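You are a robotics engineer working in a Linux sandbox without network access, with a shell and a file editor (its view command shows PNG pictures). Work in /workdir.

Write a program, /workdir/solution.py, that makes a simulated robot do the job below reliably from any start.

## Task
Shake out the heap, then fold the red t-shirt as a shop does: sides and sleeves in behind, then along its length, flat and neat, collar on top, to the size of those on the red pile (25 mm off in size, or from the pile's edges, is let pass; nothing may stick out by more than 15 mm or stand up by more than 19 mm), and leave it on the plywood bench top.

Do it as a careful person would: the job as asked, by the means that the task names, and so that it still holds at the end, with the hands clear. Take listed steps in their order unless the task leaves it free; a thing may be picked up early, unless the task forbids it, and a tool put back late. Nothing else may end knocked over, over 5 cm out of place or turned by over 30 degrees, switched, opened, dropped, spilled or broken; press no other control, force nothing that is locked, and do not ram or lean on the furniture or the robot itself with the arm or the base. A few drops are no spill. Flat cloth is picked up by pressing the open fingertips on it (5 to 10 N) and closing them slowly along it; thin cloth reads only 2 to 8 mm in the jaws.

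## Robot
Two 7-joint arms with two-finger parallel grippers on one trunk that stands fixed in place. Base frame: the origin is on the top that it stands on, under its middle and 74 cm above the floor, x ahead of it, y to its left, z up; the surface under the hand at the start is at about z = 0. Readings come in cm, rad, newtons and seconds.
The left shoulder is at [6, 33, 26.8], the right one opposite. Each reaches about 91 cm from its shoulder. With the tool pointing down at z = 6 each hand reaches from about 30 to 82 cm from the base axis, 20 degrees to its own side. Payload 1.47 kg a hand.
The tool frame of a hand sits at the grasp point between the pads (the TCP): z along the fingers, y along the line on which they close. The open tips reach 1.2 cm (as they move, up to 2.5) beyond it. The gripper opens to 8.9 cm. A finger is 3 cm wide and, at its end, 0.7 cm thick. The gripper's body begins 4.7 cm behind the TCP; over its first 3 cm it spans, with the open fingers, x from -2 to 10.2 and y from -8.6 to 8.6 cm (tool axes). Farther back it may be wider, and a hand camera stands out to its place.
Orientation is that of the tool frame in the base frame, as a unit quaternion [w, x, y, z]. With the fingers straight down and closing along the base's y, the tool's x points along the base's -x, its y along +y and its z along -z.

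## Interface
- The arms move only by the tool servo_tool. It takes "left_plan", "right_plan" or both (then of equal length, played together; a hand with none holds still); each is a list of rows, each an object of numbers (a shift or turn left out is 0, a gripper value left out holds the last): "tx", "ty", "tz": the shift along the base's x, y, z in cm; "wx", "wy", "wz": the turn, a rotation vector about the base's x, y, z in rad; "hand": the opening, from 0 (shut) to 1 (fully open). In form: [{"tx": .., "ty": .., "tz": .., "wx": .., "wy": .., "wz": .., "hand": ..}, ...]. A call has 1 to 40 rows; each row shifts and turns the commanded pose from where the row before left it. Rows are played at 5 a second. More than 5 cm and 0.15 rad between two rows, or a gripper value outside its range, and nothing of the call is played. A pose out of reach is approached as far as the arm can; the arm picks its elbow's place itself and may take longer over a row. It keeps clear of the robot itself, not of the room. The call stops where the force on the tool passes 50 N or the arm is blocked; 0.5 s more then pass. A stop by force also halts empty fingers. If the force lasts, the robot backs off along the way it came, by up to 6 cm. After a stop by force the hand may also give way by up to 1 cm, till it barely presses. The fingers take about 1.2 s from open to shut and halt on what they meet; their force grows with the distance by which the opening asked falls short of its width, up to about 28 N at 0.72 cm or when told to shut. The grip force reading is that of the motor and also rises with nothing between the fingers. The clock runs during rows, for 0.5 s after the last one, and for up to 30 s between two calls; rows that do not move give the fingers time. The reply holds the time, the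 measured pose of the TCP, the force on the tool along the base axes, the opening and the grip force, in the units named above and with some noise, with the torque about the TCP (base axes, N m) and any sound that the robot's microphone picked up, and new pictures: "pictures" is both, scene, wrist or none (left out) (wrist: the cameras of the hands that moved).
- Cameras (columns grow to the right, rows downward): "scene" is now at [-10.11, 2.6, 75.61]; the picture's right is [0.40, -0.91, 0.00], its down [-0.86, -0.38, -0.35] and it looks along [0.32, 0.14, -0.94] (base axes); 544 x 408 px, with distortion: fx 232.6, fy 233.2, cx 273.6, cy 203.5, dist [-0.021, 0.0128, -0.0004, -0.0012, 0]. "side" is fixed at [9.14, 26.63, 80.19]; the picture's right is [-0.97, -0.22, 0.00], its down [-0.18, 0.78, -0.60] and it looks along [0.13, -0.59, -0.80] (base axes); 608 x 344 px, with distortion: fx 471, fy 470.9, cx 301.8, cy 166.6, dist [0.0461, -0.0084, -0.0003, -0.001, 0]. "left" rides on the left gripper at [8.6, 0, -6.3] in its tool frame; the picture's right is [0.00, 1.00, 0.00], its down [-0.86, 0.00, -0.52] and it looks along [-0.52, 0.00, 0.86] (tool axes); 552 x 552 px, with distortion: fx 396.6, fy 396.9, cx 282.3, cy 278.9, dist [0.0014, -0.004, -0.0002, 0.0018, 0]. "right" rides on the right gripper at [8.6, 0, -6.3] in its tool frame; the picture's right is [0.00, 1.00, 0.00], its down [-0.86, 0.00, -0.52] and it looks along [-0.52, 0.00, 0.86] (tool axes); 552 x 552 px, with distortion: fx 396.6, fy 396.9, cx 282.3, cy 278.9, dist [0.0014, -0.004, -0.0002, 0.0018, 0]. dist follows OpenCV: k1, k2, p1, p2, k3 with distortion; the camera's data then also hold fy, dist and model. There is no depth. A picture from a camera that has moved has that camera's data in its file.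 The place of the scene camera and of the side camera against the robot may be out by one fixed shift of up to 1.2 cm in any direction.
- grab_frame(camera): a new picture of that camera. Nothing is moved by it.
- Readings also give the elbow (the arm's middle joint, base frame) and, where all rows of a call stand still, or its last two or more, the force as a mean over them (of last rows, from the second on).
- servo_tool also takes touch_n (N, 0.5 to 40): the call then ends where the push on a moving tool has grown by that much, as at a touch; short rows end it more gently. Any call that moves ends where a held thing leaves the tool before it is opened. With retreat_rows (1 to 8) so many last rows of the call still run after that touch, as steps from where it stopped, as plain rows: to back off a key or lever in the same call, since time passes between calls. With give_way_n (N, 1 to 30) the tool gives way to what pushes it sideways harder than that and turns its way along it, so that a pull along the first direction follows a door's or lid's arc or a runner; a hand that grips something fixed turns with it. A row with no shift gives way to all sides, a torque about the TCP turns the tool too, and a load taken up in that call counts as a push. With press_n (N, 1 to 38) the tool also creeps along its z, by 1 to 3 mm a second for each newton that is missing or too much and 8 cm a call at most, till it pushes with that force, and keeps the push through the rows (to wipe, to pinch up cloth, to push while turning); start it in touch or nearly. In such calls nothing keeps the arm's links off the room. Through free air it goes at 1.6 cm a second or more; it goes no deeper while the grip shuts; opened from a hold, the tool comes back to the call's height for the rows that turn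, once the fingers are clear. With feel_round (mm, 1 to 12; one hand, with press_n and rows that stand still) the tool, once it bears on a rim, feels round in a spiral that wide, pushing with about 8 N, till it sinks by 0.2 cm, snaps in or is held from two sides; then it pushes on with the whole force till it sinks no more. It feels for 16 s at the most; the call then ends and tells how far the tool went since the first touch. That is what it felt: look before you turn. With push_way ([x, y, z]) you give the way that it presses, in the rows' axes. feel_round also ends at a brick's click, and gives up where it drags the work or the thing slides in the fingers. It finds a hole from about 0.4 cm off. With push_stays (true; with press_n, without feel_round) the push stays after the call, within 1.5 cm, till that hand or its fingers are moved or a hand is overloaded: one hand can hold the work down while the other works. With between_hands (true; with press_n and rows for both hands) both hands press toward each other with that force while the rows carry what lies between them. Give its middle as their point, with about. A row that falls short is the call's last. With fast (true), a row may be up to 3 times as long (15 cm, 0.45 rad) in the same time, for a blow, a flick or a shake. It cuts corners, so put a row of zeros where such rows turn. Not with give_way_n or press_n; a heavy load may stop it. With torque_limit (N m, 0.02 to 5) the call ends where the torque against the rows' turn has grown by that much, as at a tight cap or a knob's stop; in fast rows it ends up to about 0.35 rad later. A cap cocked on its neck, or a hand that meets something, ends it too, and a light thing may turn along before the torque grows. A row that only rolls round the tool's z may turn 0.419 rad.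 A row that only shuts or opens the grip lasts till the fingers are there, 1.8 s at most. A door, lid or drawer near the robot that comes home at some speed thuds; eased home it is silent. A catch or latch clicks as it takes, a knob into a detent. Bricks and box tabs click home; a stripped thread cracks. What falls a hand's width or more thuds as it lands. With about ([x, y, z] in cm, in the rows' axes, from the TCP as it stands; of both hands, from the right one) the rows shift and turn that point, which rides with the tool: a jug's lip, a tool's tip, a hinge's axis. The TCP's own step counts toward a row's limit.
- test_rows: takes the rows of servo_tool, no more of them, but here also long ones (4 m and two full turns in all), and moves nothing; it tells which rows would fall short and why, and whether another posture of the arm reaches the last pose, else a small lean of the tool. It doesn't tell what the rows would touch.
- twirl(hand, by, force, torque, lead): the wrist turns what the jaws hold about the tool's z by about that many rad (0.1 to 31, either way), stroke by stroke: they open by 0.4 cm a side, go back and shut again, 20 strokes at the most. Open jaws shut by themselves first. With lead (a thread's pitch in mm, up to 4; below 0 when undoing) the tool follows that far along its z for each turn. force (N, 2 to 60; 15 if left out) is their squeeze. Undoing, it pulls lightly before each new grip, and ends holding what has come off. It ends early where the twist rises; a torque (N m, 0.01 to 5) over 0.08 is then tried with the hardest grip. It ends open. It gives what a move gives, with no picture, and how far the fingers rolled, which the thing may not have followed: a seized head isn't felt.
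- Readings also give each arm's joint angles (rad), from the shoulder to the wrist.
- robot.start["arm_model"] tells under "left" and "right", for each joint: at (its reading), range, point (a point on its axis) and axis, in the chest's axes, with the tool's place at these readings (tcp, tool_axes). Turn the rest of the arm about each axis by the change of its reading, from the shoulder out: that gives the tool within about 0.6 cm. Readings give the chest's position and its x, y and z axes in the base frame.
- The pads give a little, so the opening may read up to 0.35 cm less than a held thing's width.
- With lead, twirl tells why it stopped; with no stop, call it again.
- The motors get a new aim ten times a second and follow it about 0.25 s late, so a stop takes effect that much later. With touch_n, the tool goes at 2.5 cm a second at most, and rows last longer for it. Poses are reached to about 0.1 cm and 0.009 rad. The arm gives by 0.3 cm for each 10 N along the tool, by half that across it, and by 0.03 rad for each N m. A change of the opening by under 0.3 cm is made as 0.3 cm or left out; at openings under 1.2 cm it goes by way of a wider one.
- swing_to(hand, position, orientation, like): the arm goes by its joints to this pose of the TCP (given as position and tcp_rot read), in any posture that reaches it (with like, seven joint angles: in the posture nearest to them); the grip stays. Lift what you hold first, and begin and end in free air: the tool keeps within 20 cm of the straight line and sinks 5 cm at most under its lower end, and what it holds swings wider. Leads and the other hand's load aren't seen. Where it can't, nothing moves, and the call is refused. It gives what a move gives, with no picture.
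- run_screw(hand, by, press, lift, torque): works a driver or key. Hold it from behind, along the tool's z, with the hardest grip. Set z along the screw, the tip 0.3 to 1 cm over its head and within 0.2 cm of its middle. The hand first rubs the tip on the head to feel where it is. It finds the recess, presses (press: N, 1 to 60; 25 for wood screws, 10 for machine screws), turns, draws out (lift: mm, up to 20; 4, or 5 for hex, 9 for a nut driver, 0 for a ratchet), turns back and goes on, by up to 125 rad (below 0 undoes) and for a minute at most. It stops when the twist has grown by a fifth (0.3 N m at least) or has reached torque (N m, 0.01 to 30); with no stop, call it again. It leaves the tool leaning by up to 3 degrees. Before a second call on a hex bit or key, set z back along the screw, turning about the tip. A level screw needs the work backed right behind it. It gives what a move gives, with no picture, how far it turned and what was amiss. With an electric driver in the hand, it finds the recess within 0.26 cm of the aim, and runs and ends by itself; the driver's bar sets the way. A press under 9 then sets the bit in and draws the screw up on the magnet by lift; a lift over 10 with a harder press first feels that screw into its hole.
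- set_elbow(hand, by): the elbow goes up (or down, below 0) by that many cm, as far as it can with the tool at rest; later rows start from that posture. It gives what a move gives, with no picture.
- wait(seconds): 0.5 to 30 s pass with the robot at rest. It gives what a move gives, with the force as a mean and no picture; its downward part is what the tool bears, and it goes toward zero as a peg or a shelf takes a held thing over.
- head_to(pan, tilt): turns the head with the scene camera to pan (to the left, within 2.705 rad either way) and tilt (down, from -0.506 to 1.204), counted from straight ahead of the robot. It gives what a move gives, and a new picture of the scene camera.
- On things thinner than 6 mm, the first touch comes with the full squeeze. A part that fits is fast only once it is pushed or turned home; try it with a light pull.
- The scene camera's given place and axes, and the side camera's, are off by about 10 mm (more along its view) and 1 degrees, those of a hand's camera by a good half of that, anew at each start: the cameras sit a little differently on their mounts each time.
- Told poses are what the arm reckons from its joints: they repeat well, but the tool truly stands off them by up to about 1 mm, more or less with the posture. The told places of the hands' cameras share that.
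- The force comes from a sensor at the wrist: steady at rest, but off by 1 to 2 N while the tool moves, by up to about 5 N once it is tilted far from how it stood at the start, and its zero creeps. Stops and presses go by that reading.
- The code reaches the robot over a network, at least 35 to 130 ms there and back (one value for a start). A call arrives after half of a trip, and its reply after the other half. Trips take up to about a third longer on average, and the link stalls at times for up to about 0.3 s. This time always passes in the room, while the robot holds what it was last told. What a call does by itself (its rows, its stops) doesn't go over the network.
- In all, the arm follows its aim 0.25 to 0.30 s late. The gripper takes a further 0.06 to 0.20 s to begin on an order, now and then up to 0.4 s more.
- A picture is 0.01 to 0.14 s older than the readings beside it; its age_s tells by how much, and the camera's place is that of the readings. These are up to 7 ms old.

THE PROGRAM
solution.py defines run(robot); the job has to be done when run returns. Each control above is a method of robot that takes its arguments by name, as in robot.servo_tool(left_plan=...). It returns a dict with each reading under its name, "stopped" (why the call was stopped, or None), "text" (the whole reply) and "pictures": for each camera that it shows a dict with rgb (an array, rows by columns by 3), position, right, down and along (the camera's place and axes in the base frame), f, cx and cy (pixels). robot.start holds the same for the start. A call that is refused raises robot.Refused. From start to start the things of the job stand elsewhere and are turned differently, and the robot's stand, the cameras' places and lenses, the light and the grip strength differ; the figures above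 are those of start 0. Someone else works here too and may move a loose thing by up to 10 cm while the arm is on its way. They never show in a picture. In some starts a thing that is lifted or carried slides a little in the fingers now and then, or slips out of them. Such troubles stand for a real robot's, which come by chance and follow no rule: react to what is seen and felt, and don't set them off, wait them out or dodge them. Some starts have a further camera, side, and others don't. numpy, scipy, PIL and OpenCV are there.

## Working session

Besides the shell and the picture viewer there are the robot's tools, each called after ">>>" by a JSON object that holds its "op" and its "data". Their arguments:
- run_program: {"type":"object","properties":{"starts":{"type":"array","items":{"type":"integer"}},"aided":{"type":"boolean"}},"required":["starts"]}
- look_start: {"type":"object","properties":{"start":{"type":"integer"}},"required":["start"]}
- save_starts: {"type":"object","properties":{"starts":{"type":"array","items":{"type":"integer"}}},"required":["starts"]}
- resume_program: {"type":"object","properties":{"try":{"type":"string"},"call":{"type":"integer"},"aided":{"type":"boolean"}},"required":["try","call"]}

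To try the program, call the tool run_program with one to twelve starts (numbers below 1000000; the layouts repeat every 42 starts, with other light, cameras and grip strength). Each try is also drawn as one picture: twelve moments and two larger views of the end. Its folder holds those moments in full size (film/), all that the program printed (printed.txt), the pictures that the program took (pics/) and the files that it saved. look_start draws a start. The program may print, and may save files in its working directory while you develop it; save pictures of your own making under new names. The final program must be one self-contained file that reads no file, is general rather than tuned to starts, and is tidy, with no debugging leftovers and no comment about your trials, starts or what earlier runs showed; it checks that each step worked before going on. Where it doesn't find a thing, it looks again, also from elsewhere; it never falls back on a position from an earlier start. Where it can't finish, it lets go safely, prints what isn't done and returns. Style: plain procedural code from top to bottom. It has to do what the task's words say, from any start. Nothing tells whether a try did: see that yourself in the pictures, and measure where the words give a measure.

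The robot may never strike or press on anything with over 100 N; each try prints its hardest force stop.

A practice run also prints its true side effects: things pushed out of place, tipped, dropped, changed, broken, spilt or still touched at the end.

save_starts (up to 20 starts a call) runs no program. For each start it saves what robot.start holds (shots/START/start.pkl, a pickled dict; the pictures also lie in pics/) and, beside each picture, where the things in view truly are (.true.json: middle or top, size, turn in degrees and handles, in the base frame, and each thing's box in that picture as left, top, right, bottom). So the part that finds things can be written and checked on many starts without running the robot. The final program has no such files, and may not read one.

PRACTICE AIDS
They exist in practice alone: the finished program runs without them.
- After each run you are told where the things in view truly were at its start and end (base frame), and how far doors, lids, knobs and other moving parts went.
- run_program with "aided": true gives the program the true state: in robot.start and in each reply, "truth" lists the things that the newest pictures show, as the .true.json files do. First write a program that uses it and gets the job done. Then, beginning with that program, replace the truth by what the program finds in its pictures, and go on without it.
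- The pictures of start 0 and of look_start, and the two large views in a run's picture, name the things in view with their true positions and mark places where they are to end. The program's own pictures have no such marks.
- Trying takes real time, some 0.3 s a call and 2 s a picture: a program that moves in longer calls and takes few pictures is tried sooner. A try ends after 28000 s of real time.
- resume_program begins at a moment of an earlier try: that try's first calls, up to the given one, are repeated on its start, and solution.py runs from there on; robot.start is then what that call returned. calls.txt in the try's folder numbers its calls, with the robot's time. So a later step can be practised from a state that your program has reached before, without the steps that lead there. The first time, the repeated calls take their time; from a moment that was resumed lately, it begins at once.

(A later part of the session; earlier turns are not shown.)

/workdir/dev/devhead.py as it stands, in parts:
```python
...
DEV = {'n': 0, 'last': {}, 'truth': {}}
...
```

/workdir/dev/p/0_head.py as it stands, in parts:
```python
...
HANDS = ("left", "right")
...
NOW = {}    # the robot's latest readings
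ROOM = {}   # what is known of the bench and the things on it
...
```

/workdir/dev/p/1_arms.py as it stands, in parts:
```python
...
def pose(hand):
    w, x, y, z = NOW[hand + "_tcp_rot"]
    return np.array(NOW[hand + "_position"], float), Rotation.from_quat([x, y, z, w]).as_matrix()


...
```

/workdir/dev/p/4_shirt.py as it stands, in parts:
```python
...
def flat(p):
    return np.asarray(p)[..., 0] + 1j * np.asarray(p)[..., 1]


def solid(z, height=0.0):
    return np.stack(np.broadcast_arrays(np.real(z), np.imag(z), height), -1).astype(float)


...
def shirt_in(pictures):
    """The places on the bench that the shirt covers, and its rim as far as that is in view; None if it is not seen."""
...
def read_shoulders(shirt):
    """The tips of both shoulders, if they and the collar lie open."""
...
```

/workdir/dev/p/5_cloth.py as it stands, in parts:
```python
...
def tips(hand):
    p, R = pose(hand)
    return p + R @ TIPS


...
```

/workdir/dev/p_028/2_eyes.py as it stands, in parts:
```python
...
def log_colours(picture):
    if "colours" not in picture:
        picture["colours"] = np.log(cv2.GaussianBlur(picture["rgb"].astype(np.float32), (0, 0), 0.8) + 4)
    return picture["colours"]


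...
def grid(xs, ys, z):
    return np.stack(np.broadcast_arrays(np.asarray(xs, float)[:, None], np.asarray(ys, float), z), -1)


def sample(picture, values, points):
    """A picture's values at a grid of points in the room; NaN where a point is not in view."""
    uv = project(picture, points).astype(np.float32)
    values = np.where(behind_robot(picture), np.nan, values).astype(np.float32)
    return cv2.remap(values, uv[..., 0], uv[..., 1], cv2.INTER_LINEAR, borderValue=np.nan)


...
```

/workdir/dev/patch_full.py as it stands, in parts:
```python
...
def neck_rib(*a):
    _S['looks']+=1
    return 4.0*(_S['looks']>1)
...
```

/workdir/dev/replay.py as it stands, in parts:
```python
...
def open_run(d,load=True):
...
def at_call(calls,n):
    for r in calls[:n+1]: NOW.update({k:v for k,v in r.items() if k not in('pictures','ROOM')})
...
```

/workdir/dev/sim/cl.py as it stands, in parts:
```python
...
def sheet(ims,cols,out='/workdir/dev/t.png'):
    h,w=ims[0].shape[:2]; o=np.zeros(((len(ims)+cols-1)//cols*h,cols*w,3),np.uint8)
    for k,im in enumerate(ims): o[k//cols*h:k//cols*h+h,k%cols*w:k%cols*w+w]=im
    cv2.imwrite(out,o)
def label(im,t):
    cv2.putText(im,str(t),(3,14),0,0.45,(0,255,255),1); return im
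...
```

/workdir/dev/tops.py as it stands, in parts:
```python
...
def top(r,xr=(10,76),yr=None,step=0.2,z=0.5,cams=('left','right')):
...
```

View /workdir/dev/t.png

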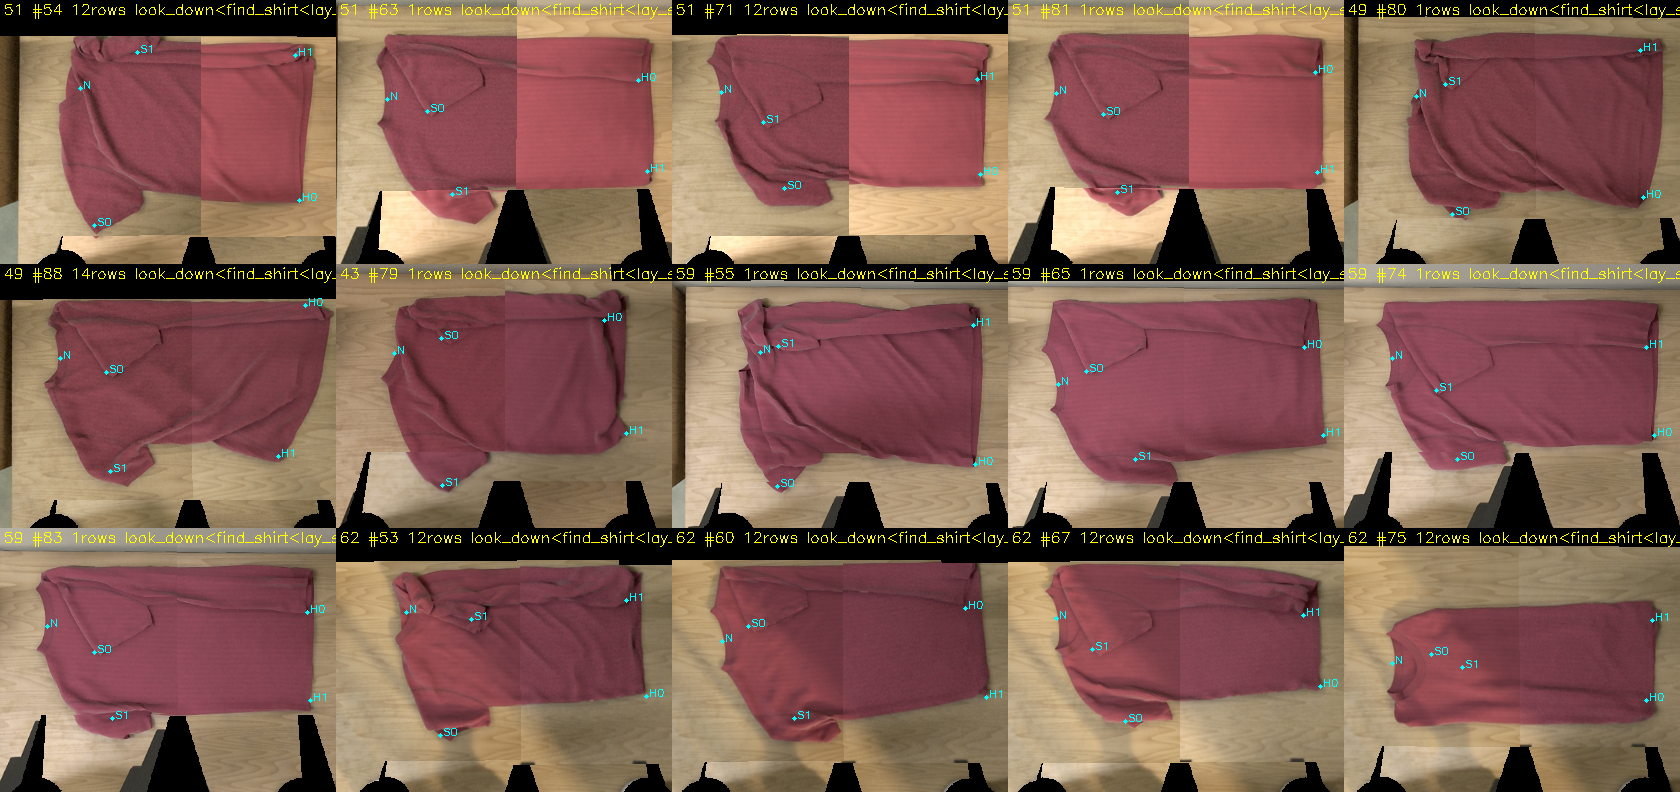

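```bash
cd /workdir; export OPENBLAS_NUM_THREADS=1; grep -E '^#' runs/029_start62/log.txt | cut -c1-110; cat dev/devhead.py | head -90
```

```text
#0 [    0 cpu 0.4] 0.0 start   
#1 [    4 cpu 0.4] 3.6 swing_to swing<prepare   
#2 [    8 cpu 0.4] 7.4 swing_to swing<prepare   
#3 [   15 cpu 0.5] 9.3 6rows look_round<survey<prepare   
#4 [   20 cpu 0.5] 11.2 6rows look_round<survey<prepare   
#5 [   25 cpu 0.6] 13.1 6rows look_round<survey<prepare   
#6 [   30 cpu 0.6] 15.0 6rows look_round<survey<prepare   
#7 [   35 cpu 0.8] 17.2 6rows look_closely<survey<prepare   
#8 [   38 cpu 0.9] 18.6 4rows look_closely<survey<prepare   
#9 [   43 cpu 1.0] 21.6 7rows look_closely<survey<prepare   
#10 [   46 cpu 1.1] 23.1 4rows look_closely<survey<prepare   
#11 [   51 cpu 1.2] 25.1 2rows look_closely<find_basket<move_basket<prepare   
#12 [   54 cpu 1.3] 27.4 4rows look_closely<find_basket<move_basket<prepare   
#13 [   58 cpu 1.5] 30.2 6rows carry_basket<move_basket<prepare   
#14 [   61 cpu 1.5] 32.4 4rows carry_basket<move_basket<prepare   
#15 [   64 cpu 1.5] 35.5 12rows carry_basket<move_basket<prepare   
#16 [   67 cpu 1.5] 37.1 1rows carry_basket<move_basket<prepare   
#17 [   80 cpu 1.6] 43.9 26rows carry_basket<move_basket<prepare   
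#18 [   84 cpu 1.6] 45.4 10rows carry_basket<move_basket<prepare stopped in row 5 (right hand): the force on t
#19 [   89 cpu 1.6] 48.2 6rows carry_basket<move_basket<prepare   
#20 [   93 cpu 1.7] 49.7 4rows look_closely<find_basket<move_basket<prepare   
#21 [   97 cpu 1.7] 51.2 4rows look_closely<find_basket<move_basket<prepare   
#22 [  101 cpu 2.1] 53.0 head_to fold_shirt   
#23 [  108 cpu 2.1] 57.2 11rows look_down<find_shirt<shake_out<fold_shirt   
#24 [  111 cpu 2.5] 59.3 set_elbow pinch<pick_up<shake_out<fold_shirt   
#25 [  138 cpu 2.6] 62.4 12rows pinch<pick_up<shake_out<fold_shirt   
#26 [  275 cpu 2.7] 67.0 6rows pinch<pick_up<shake_out<fold_shirt   
#27 [  540 cpu 3.6] 76.8 37rows look_at<take_trailing<take_lowest<shake_out   
#28 [  600 cpu 3.7] 79.8 8rows pinch<take_trailing<take_lowest<shake_out   
#29 [  782 cpu 3.8] 86.9 6rows pinch<take_trailing<take_lowest<shake_out   
#30 [ 1042 cpu 4.7] 96.9 36rows look_at<take_trailing<take_lowest<shake_by_ends   
#31 [ 1086 cpu 4.7] 100.0 8rows pinch<take_trailing<take_lowest<shake_by_ends   
#32 [ 1201 cpu 4.8] 107.1 6rows pinch<take_trailing<take_lowest<shake_by_ends   
#33 [ 1276 cpu 5.1] 111.0 12rows shake_by_ends<shake_out<fold_shirt   
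#34 [ 1372 cpu 5.1] 116.6 37rows draw_taut<shake_by_ends<shake_out<fold_shirt stopped in row 25 (left hand): t
#35 [ 1455 cpu 5.4] 120.6 15rows carry<shake<shake_by_ends<shake_out   
#36 [ 1476 cpu 5.4] 122.1 set_elbow draw_taut<shake<shake_by_ends<shake_out   
#37 [ 1513 cpu 5.4] 124.4 15rows draw_taut<shake<shake_by_ends<shake_out stopped in row 8 (left hand): the for
#38 [ 1577 cpu 5.7] 127.4 11rows carry<lay<shake_by_ends<shake_out   
#39 [ 1622 cpu 5.8] 131.9 12rows look_down<find_shirt<shake_by_ends<shake_out   
#40 [ 1626 cpu 5.9] 133.6 1rows look_down<find_shirt<shake_by_ends<shake_out   
#41 [ 1650 cpu 6.1] 137.3 10rows pinch<spread<fold_shirt   
#42 [ 1791 cpu 6.2] 144.3 6rows pinch<spread<fold_shirt   
#43 [ 1955 cpu 6.7] 151.0 28rows carry<shake<spread<fold_shirt   
#44 [ 1985 cpu 6.7] 152.6 set_elbow draw_taut<shake<spread<fold_shirt   
#45 [ 2041 cpu 6.8] 155.6 15rows draw_taut<shake<spread<fold_shirt stopped in row 12 (right hand): the force o
#46 [ 2095 cpu 7.0] 158.3 9rows carry<lay<spread<fold_shirt   
#47 [ 2148 cpu 7.1] 162.0 12rows look_at<take_trailing<spread<fold_shirt   
#48 [ 2167 cpu 7.2] 164.0 6rows pinch<take_trailing<spread<fold_shirt   
#49 [ 2233 cpu 7.2] 168.2 6rows pinch<take_trailing<spread<fold_shirt   
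#50 [ 2392 cpu 7.9] 175.0 28rows carry<shake<spread<fold_shirt   
#51 [ 2420 cpu 7.9] 176.5 14rows draw_taut<shake<spread<fold_shirt stopped in row 4 (left hand): the force on 
#52 [ 2499 cpu 8.2] 179.6 11rows carry<lay<lay_spread<spread   
#53 [ 2610 cpu 8.4] 185.4 12rows look_down<find_shirt<lay_spread<spread   
#54 [ 2629 cpu 8.5] 189.0 10rows pinch<lift_by_fold<fold_sides<fold_shirt   
#55 [ 2766 cpu 8.6] 196.5 6rows pinch<lift_by_fold<fold_sides<fold_shirt   
#56 [ 2879 cpu 9.0] 201.3 19rows carry<shake<lift_by_fold<fold_sides   
#57 [ 2899 cpu 9.0] 202.7 set_elbow draw_taut<shake<lift_by_fold<fold_sides   
#58 [ 2935 cpu 9.0] 205.4 15rows draw_taut<shake<lift_by_fold<fold_sides stopped in row 10 (right hand): the f
#59 [ 2995 cpu 9.2] 208.6 11rows carry<lay<lay_spread<fold_sides   
#60 [ 3036 cpu 9.3] 212.4 12rows look_down<find_shirt<lay_spread<fold_sides   
#61 [ 3046 cpu 9.4] 215.4 11rows pinch<lift_by_fold<fold_sides<fold_shirt   
#62 [ 3190 cpu 9.5] 223.2 6rows pinch<lift_by_fold<fold_sides<fold_shirt   
#63 [ 3303 cpu 9.9] 229.8 24rows carry<shake<lift_by_fold<fold_sides   
#64 [ 3328 cpu 9.9] 231.8 set_elbow draw_taut<shake<lift_by_fold<fold_sides   
#65 [ 3357 cpu 9.9] 233.9 15rows draw_taut<shake<lift_by_fold<fold_sides stopped in row 7 (left hand): the for
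#66 [ 3428 cpu 10.1] 237.7 11rows carry<lay<lay_spread<fold_sides   
#67 [ 3481 cpu 10.2] 242.2 12rows look_down<find_shirt<lay_spread<fold_sides   
#68 [ 3482 cpu 10.3] 243.7 set_elbow pinch<lift_by_fold<lay_strip<fold_sides   
#69 [ 3502 cpu 10.4] 247.4 11rows pinch<lift_by_fold<lay_strip<fold_sides   
#70 [ 3579 cpu 10.5] 251.9 6rows pinch<lift_by_fold<lay_strip<fold_sides   
#71 [ 3667 cpu 10.8] 257.2 22rows carry<shake<lift_by_fold<lay_strip   
#72 [ 3684 cpu 10.8] 259.1 14rows draw_taut<shake<lift_by_fold<lay_strip stopped in row 6 (left hand): the for
#73 [ 3716 cpu 11.1] 261.7 9rows carry<lay_strip<fold_sides<fold_shirt   
#74 [ 3764 cpu 11.2] 265.1 12rows carry<lay_strip<fold_sides<fold_shirt   
#75 [ 3792 cpu 11.3] 268.2 12rows look_down<find_shirt<lay_strip<fold_sides   
#76 [ 3804 cpu 11.5] 271.0 10rows pinch<lift_by_fold<fold_sides<fold_shirt   
#77 [ 3970 cpu 11.6] 278.1 6rows pinch<lift_by_fold<fold_sides<fold_shirt   
#78 [ 4079 cpu 11.9] 284.0 25rows carry<shake<lift_by_fold<fold_sides   
#79 [ 4097 cpu 11.9] 285.5 set_elbow draw_taut<shake<lift_by_fold<fold_sides   
#80 [ 4111 cpu 11.9] 286.7 set_elbow draw_taut<shake<lift_by_fold<fold_sides   
#81 [ 4130 cpu 11.9] 288.4 14rows draw_taut<shake<lift_by_fold<fold_sides stopped in row 5 (left hand): the fo
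#82 [ 4184 cpu 12.1] 291.6 11rows carry<lay<lay_spread<fold_sides   
#83 [ 4215 cpu 12.2] 295.6 12rows look_down<find_shirt<lay_spread<fold_sides   
#84 [ 4217 cpu 12.3] 297.1 set_elbow look_down<find_shirt<lay_spread<fold_sides   
#85 [ 4221 cpu 12.3] 298.8 1rows look_down<find_shirt<lay_spread<fold_sides   
#86 [ 4225 cpu 12.5] 302.3 8rows tidy_up   
#87 [ 4230 cpu 12.6] 304.3 6rows look_closely<find_basket<move_basket<tidy_up   
#88 [ 4233 cpu 12.6] 305.8 4rows look_closely<find_basket<move_basket<tidy_up   
#89 [ 4238 cpu 13.0] 308.3 7rows carry_basket<move_basket<tidy_up   
#90 [ 4242 cpu 13.0] 311.0 swing_to swing<carry_basket<move_basket<tidy_up   
#91 [ 4244 cpu 13.0] 312.4 4rows carry_basket<move_basket<tidy_up   
#92 [ 4247 cpu 13.0] 315.7 12rows carry_basket<move_basket<tidy_up   
#93 [ 4249 cpu 13.0] 317.5 1rows carry_basket<move_basket<tidy_up   
#94 [ 4260 cpu 13.1] 322.8 23rows carry_basket<move_basket<tidy_up  WARN {'r shirt/13': 1.5} 
#95 [ 4279 cpu 13.1] 324.8 10rows carry_basket<move_basket<tidy_up stopped in row 7 (right hand): the force on
#96 [ 4290 cpu 13.1] 327.5 6rows carry_basket<move_basket<tidy_up  WARN {'r shirt/13': 1.5} 
#97 [ 4295 cpu 13.2] 329.6 6rows look_closely<find_basket<move_basket<tidy_up   
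#98 [ 4298 cpu 13.2] 331.1 4rows look_closely<find_basket<move_basket<tidy_up   
#99 [ 4301 cpu 13.4] 332.6 3rows tidy_up   
import time as _time, sys as _sys, pickle as _pickle
np.set_printoptions(suppress=True, precision=1, linewidth=200)
DEV = {'n': 0, 'last': {}, 'truth': {}}
def log(*a):
    with open('log.txt', 'a') as f:
        print(*a, file=f)
def truth(name='red t-shirt'):
    for k, v in DEV['truth'].items():
        if k.startswith(name): return v
def _note(r, tag, args=None):
    t = _time.time()
    log(f"#{DEV['n']} [{t-DEV.setdefault('t0',t):5.0f} cpu {_time.process_time():.1f}] {r.get('clock')} {tag} {r.get('stopped') or ''} {'WARN ' + str(DEV['warn']) if DEV.get('warn') else ''} {'SOUND '+str([l for l in r['text'].splitlines() if 'sound' in l or 'heard' in l]) if ('sound' in r['text'] or 'heard' in r['text']) else ''}")
    with open('calls.pkl', 'ab') as f:
        _pickle.dump(dict({k: v for k, v in r.items() if k != 'pictures'}, n=DEV['n'], tag=tag, args=args, pictures={c: {k: v for k, v in p.items() if k != 'rgb'} for c, p in (r.get('pictures') or {}).items()},
                          ROOM=dict(ROOM) if r.get('pictures') else None), f)
    if args and 'carry' in tag and 'left_plan' in args and 'right_plan' in args: log('      yawed', [round(np.degrees(sum(w['wz'] for w in args[h + '_plan']))) for h in HANDS], 'fingers', [np.round(Rotation.from_quat(np.roll(r[h+'_tcp_rot'], -1)).as_matrix()[:2, 2], 1).tolist() for h in HANDS], 'jaws', [round(np.degrees(np.arctan(np.divide(*Rotation.from_quat(np.roll(r[h+'_tcp_rot'], -1)).as_matrix()[1::-1, 1] + 1e-6)))) for h in HANDS])
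    DEV['n'] += 1; DEV['warn'] = {}
    for h in HANDS:
        if h + '_position' not in r: continue
        v = np.r_[r[h + '_joint angles'], r[h + '_grip_width']]
        if h not in DEV['last'] or np.abs(v - DEV['last'][h]).max() > 0.01:
            log(f"    {h[0]} {r[h+'_position']} F {r.get(h+'_mean force', r[h+'_wrist_force'])} w {r[h+'_grip_width']}/{r[h+'_grasp_force']} q {[round(v,1) for v in r[h+'_joint angles']]} el {[round(v) for v in r[h+'_elbow']]} off {np.linalg.norm(posture(h, np.array(r[h+'_position']), Rotation.from_quat(np.roll(r[h+'_tcp_rot'], -1)).as_matrix())[0][2] - r[h+'_elbow']):.0f} tilt {angle(Rotation.from_quat(np.roll(r[h+'_tcp_rot'], -1)).as_matrix()[:,2], -UP):.0f}")
        DEV['last'][h] = v
    if r.get('pictures'):
        for th in r.get('truth', []):
            DEV['truth'][th['name']] = th
            if th['name'] == 'red t-shirt': log('    T', th['own_corners'], 'neck', th['neck'], 'open', th['lies_open'], 'top', th['top_z'], 'box', th.get('corners') if th['lies_open'] < 0.62 and th['top_z'] < 9 else '', {k: v for k, v in th.items() if k not in ('name', 'own_corners', 'neck', 'lies_open', 'top_z', 'box', 'corners', 'centre')} or '')
            if th['name'].startswith('washing') and th['centre'] != DEV.get('basket'):
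                DEV['basket'] = th['centre']; log('    B', th['centre'], th['yaw'], 'tilt', th['tilt'])
class Logged:
    def __init__(s, robot):
        s._r = robot; s.start = robot.start; s.Refused = robot.Refused
        _note(robot.start, 'start')
    def __getattr__(s, name):
        f = getattr(s._r, name)
        def call(**k):
            fr = _sys._getframe(1); names = []
            while fr and fr.f_code.co_name != 'run' and len(names) < 7:
                names.append(fr.f_code.co_name); fr = fr.f_back
            n = len(k.get('left_plan') or k.get('right_plan') or [])
            try: r = f(**k)
            except s.Refused as e:
                log('REFUSED', name, names, e); raise
            _note(r, f"{name if name != 'servo_tool' else str(n)+'rows'} {'<'.join(x for x in names if x not in ('move', 'call', 'play', 'raise_elbows'))}", k)
            return r
        return call
def log_plan(hand, depth, short, balls, clash, way):
    v = {'walls': (depth.max(), 0.5), 'short': (short.max(), 2.5), 'clash': (clash, 2)}
    for name, (low, high) in ROOM['boxes'].items():
        d = over(BALL_RADII - np.linalg.norm(over(low - balls) + over(balls - high), axis=-1))[..., 3:].max(0)
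        v[f'{name}/{d.argmax()+3}'] = d.max(), 1.0
    W = DEV.setdefault('warn', {})
    for k, (x, lim) in v.items():
        if x > lim: W[hand[0] + ' ' + k] = max(round(float(x), 1), W.get(hand[0] + ' ' + k, 0))
    if way[1]: W[hand[0] + ' long'] = 1
def log_grip(hand):
    if not truth(): return
    d = np.linalg.norm(np.array(truth()['own_corners']) - tips(hand), axis=1)
    log('  grip', hand, ['H0', 'H1', 'S1', 'S0'][d.argmin()], round(d.min(), 1))
def true_front_up():
    if not truth(): return None
    c = np.array(truth()['own_corners'])
    return np.cross(c[1] - c[0], np.array(truth()['neck']) - c[:2].mean(0))[2] > 0
```

```bash
cd /workdir; cat dev/neck3.py; cat dev/cuts.py; cat dev/seq.py; cat dev/res.sh; cat dev/mk.sh; cat dev/x_full.py
```

```text
exec(open('/workdir/dev/tops.py').read().split("if __name__")[0])
ims=[]
for a in sys.argv[2].split():
    s,w=a.split(':'); calls=open_run(f'{sys.argv[1]}_start{s}')
    for n in map(int,w.split(',')):
        r=calls[n]; at_call(calls,n); ROOM.update(r['ROOM']); DEV['truth']['red t-shirt']=r['T']
        N=r['T']['neck']; sd=SIDE[ROOM['collar']]
        p=r['pictures'][ROOM['collar']]
        pts=grid(np.arange(N[0]+14,N[0]-14,-0.08),np.arange(N[1]+5*sd,N[1]-15*sd,-0.08*sd),0.4)
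        g=sample(p,log_colours(p)[...,0],pts); m=np.nanmedian(g[:,120:])
        ims.append(label(np.dstack([np.clip(128+900*np.nan_to_num(g-m),0,255).astype(np.uint8)]*3),f'{s}#{n} {true_front_up()}'))
sheet(ims,int(os.environ.get('COLS',6)))
"""python3 dev/cuts.py RUN 'starts' -> top views of every look in shake_out with the fitted outline, grips, hem pairs"""
exec(open('/workdir/dev/tops.py').read().split("if __name__")[0])
ims=[]; step=float(os.environ.get('STEP',0.33))
for s in sys.argv[2].split():
    run_=sys.argv[1]
    if ':' in s: run_,s=s.split(':')
    calls=open_run(f'{run_}_start{s}')
    ns=[r['n'] for r in calls if 'look_down' in r['tag'] and re.search(os.environ.get('TAG','find_shirt<shake($|_by|<)'),r['tag']) and ('left' in r['pictures'] or 'right' in r['pictures'])][:int(os.environ.get('MOST',9))]
    for n in ns:
        r=calls[n]; at_call(calls,n); ROOM.update(r['ROOM']); ROOM['boxes']={k:v for k,v in ROOM['boxes'].items()}
        if r['T']: DEV['truth']['red t-shirt']=r['T']
        ps=[p for c,p in r['pictures'].items() if c in HANDS]
        sh=shirt_in(ps)
        if not sh: continue
        c=sh['places'].mean().imag; im=top(r,step=step,yr=(c+42,c-42))
        log=lambda *a:None
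        cut=read_cut(sh); F=sorted(DEV['finds'],key=lambda f:-f[0])
        neck=lambda f: round(abs(f[1][0]+f[1][1]*66.4-flat(r['T']['neck']))) if r['T'] else None
        print(s,n,[(round(f[0]),np.round(f[2],2).tolist(),round(float(f[3]),1),neck(f)) for f in F if min(f[2])>0.45][:3])
        def px(z): return int((c+42-z.imag)/step),int((76-z.real)/step)
        if cut:
            for z in cut[0]+cut[1]*OUTLINE[::2]: cv2.circle(im,px(z),1,(0,255,0),-1)
        for a,b in read_hem(sh): cv2.line(im,px(a),px(b),(255,255,0),1)
        for h,(z,j) in ((cut and shoulder_grips(sh)) or hem_grips(sh) or {}).items():
            cv2.line(im,px(z-2.2*j),px(z+2.2*j),(255,255,255) if h=='left' else (0,0,0),3)
        ims.append(label(im,f'{s} #{n}'))
sheet(ims,int(os.environ.get('COLS',6)))
"""python3 dev/seq.py '017_start0:53-68 ...' : every scene/wrist picture in a range of calls; look_down as top views"""
import sys
_args=sys.argv[1].split(); sys.argv=sys.argv[:1]; __name__='x'
exec(open('/workdir/dev/tops.py').read())
ims=[]; W=int(os.environ.get('W',380))
for a in _args:
    d,ns=a.split(':'); calls=open_run(d); a,b=map(int,ns.split('-'))
    for r in calls[a:b+1]:
        at_call(calls,r['n']); P=r['pictures']
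        if not P: continue
        if 'look_down' in r['tag']: im=top(r,(6,74),None,0.2)
        elif 'look_at' in r['tag']: im=next(iter(P.values()))['rgb']
        elif 'scene' in P: im=P['scene']['rgb'][:,60:-60]
        else: continue
        im=cv2.resize(im,None,fx=W/max(im.shape),fy=W/max(im.shape),interpolation=cv2.INTER_AREA)
        ims.append(label(im,f"{d[4:]} #{r['n']} {r['tag'].split()[1][:24]}"))
sheet(ims,int(os.environ.get('COLS',5)))
#!/bin/bash
# dev/res.sh RUN_startS CALL_FOR_ROOM 'python body' : builds a resume program
cd /workdir; python3 - "$@" <<'PY'
import sys,pickle,base64,re,textwrap
run,n,body=sys.argv[1],int(sys.argv[2]),sys.argv[3]
with open(f'/workdir/runs/{run}/calls.pkl','rb') as f:
    while True:
        r=pickle.load(f)
        if r['n']>=n and r['ROOM']: break
s=open('/workdir/dev/x_full.py').read()
s=s+f'''def run(robot):
    import base64
    robot = Logged(robot)
    NOW.update(robot.start)
    ROOM.update(_pickle.loads(base64.b64decode({base64.b64encode(pickle.dumps(r['ROOM']))!r})))
    DEV['pics'] = 'none'
'''+textwrap.indent(body,'    ')+'\n'
open('/tmp/x_res.py','w').write(s)
PY
dev/mk.sh /tmp/x_res.py; python3 -m py_compile solution.py
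#!/bin/bash
# dev/mk.sh tail.py  -> solution.py with the dev logging
cd /workdir; cat dev/p/0_head.py dev/devhead.py dev/p/[1-8]_*.py "$@" > solution.py
DEV['cap'] = 250
```

```bash
cd /workdir; export OPENBLAS_NUM_THREADS=1; cat > dev/neck4.py <<'E'
exec(open('/workdir/dev/tops.py').read().split("if __name__")[0])
ims=[]
for d in sorted(glob.glob('/workdir/runs/'+sys.argv[1]+'_start*')):
    calls=open_run(d); s=d.split('start')[1]
    for k,r in enumerate(calls[:-1]):
        nxt=[c for c in calls[k+1:k+4] if 'set_elbow' not in c['tag']]
        if not('look_down' in r['tag'] and 'shake_' in r['tag'] and r['pictures'] and nxt and 'pinch<spread' in nxt[0]['tag']): continue
        at_call(calls,k); ROOM.update(r['ROOM']); log=lambda *a:None
        ps=[p for c,p in r['pictures'].items() if c in HANDS]
        j=k-1
        while 'look_down' in calls[j]['tag']:
            ps+=[p for c,p in calls[j]['pictures'].items() if c in HANDS]; j-=1
        sh=shirt_in(ps); read_shoulders(sh); f=max(DEV['finds'][-6:],key=lambda f:f[0]); o,t=f[1]
        c=flat(np.array(r['T']['own_corners'])); face=((c[2]-c[3])/t).imag
        ribs=[round(float(neck_rib(ps,o,t,sd)),1) for sd in (1,-1)]
        print(s,k,round(f[0]),round(face),ribs)
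        p=min(ps,key=lambda p:abs(flat(p['position'])-(o+t*64)))
        pts=solid(o+t*flat(grid(np.arange(72,54,-0.1),np.arange(16,-16,-0.1),0)),0.4)
        g=sample(p,log_colours(p)[...,0],pts); m=np.nanmedian(g[100:])
        ims.append(label(np.dstack([np.clip(128+700*np.nan_to_num(g-m),0,255).astype(np.uint8)]*3),f'{s}#{k} {round(face)} {ribs}'))
sheet(ims,5)
E
python3 dev/neck4.py 029
```

```text
103 39 118 56 [0.9, 0.8]
107 39 115 54 [1.0, 0.9]
43 66 143 61 [1.4, 1.0]
49 67 136 -61 [2.0, 3.1]
51 40 121 -47 [2.2, 4.0]
58 49 94 51 [0.8, 0.5]
59 41 132 -61 [2.5, 3.3]
62 40 108 -56 [2.2, 3.8]
72 53 136 -65 [1.4, 2.6]
75 40 145 -62 [2.3, 2.7]
75 91 143 55 [0.9, 0.7]
79 37 120 56 [1.2, 0.7]
79 71 127 -56 [3.3, 2.8]
```

View /workdir/dev/t.png

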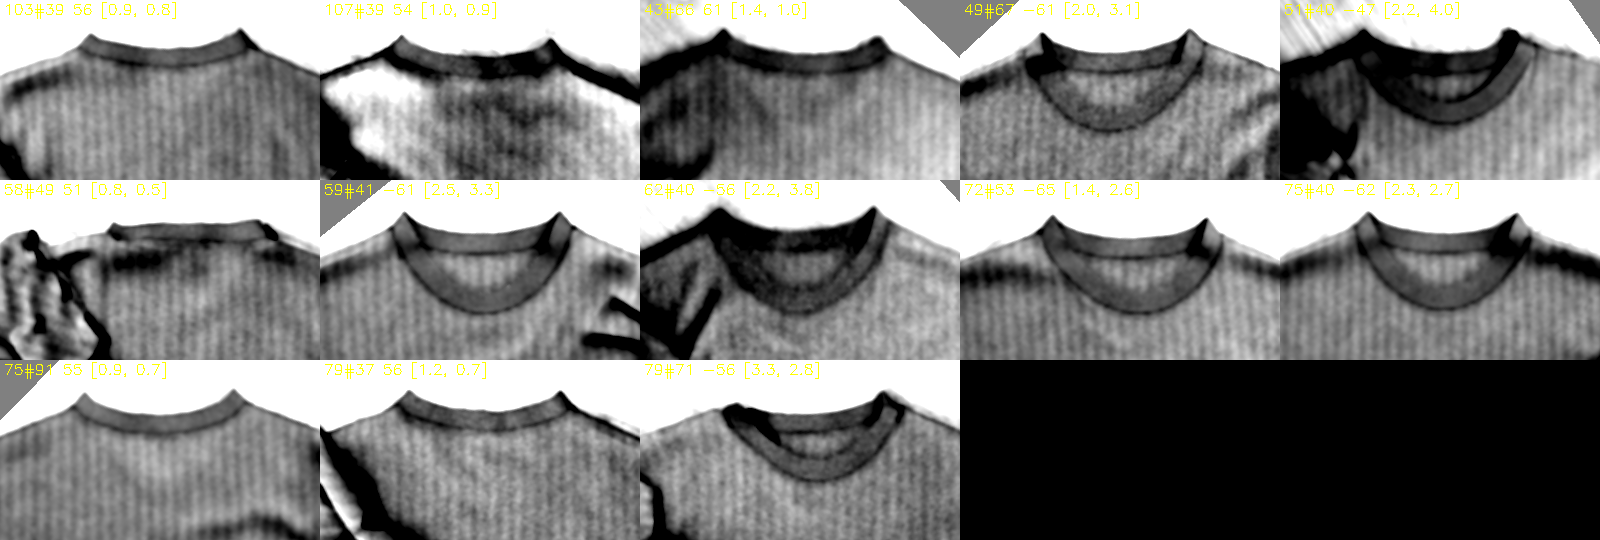

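```bash
cd /workdir; export OPENBLAS_NUM_THREADS=1; cat > dev/spr.py <<'E'
"""python3 dev/spr.py RUN 'starts': each spread, with the grips that followed"""
exec(open('/workdir/dev/tops.py').read().split("if __name__")[0])
ims=[]; step=float(os.environ.get('STEP',0.25))
for s in sys.argv[2].split():
    calls=open_run(f'{sys.argv[1]}_start{s}')
    for k,r in enumerate(calls[:-1]):
        if not('look_down' in r['tag'] and re.search(os.environ.get('TAG','lay_spread|lay_strip|fold_length|pat_flat'),r['tag']) and r['pictures']): continue
        if 'look_down' in calls[k-1]['tag'] and (calls[k-1]['pictures'] or 'look_down' in calls[k-2]['tag']): continue
        at_call(calls,k); ROOM.update(r['ROOM']); c=ROOM['middle']
        im=top(r,step=step,yr=(c+44,c-44),xr=(10,72))
        px=lambda z:(int((c+44-z.imag)/step),int((72-z.real)/step))
        for q in calls[k+1:k+7]:
            if q['tag'].startswith('6rows pinch') or (q['args'] or {}).get('press_n'):
                at_call(calls,q['n'])
                for h in HANDS:
                    if h+'_plan' in q['args']:
                        z,j=flat(tips(h)),flat(pose(h)[1][:,1]); cv2.line(im,px(z-2.2*j),px(z+2.2*j),(255,255,255),2)
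                        cv2.putText(im,f"{NOW[h+'_grip_width']}/{NOW[h+'_grasp_force']:.0f}",px(z-4-1j),0,0.35,(255,255,255),1)
                break
        ims.append(label(im,f'{s} #{k}'))
sheet(ims,int(os.environ.get('COLS',5)))
E
COLS=5 python3 dev/spr.py 029 '49 72 75 107 58 79 103'
```

```text
(no output)
```

View /workdir/dev/t.png

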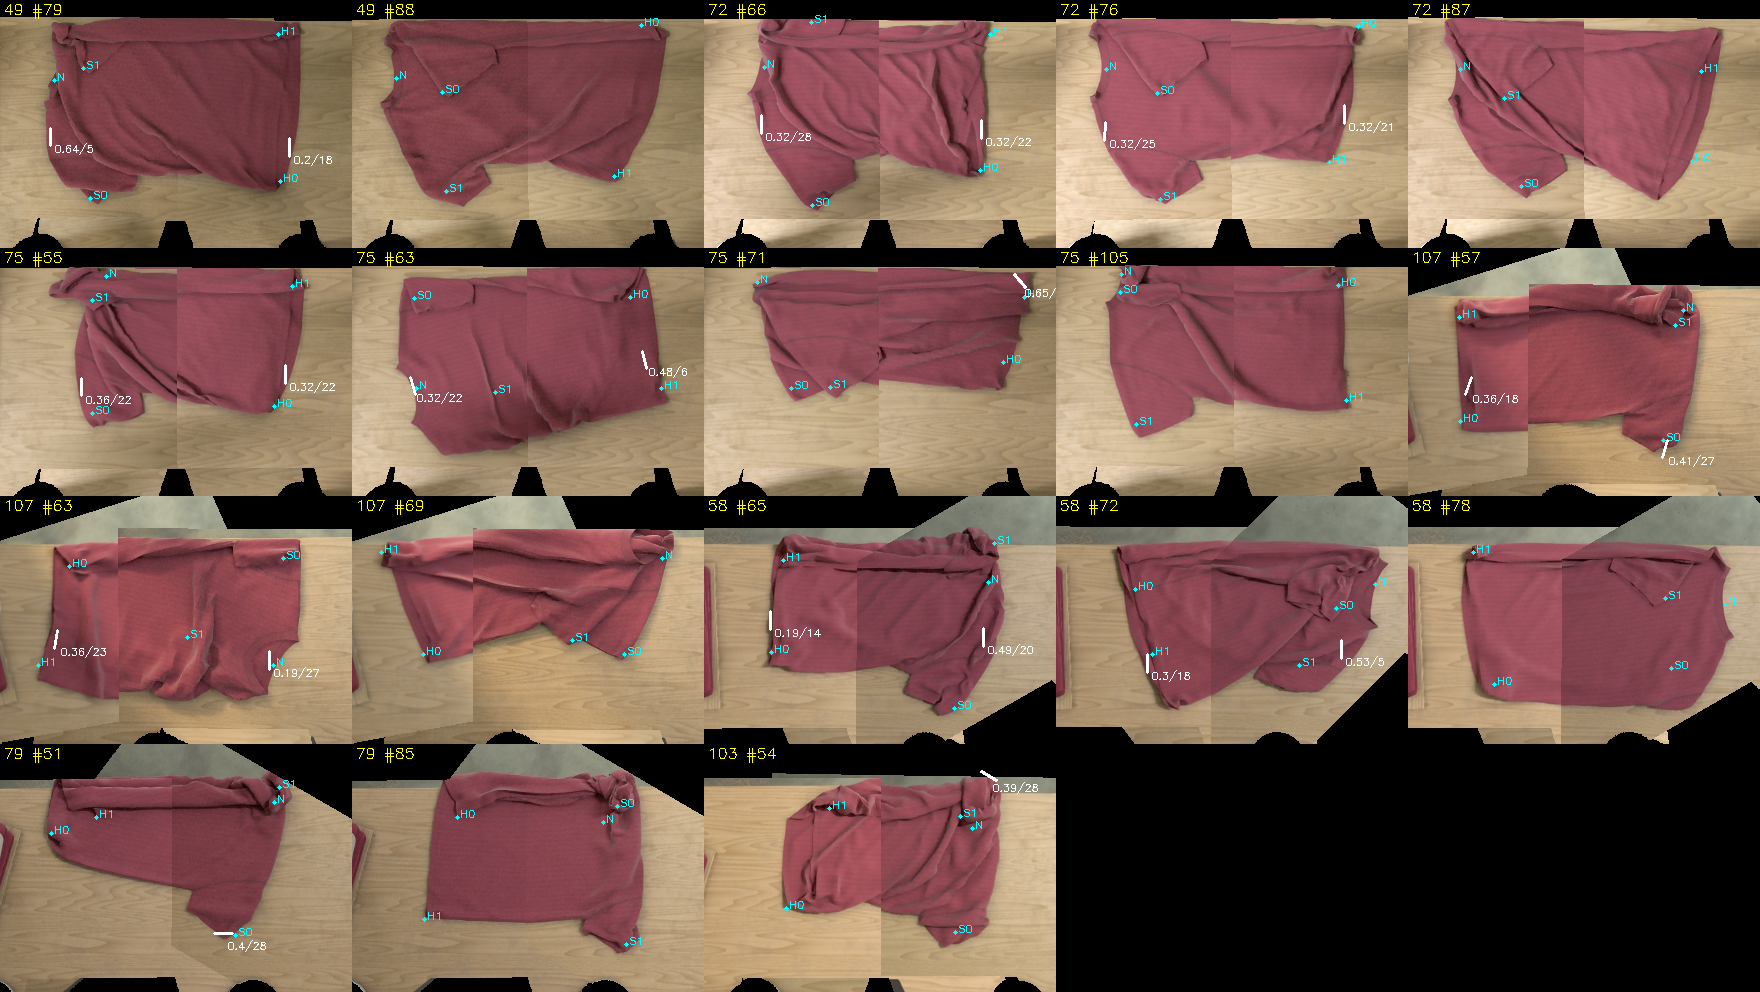

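```bash
cd /workdir; export OPENBLAS_NUM_THREADS=1; W=300 COLS=6 python3 dev/seq.py '029_start51:43-54 029_start59:44-55 029_start72:57-66 029_start75:43-55 029_start79:74-85'
```

```text
(no output)
```

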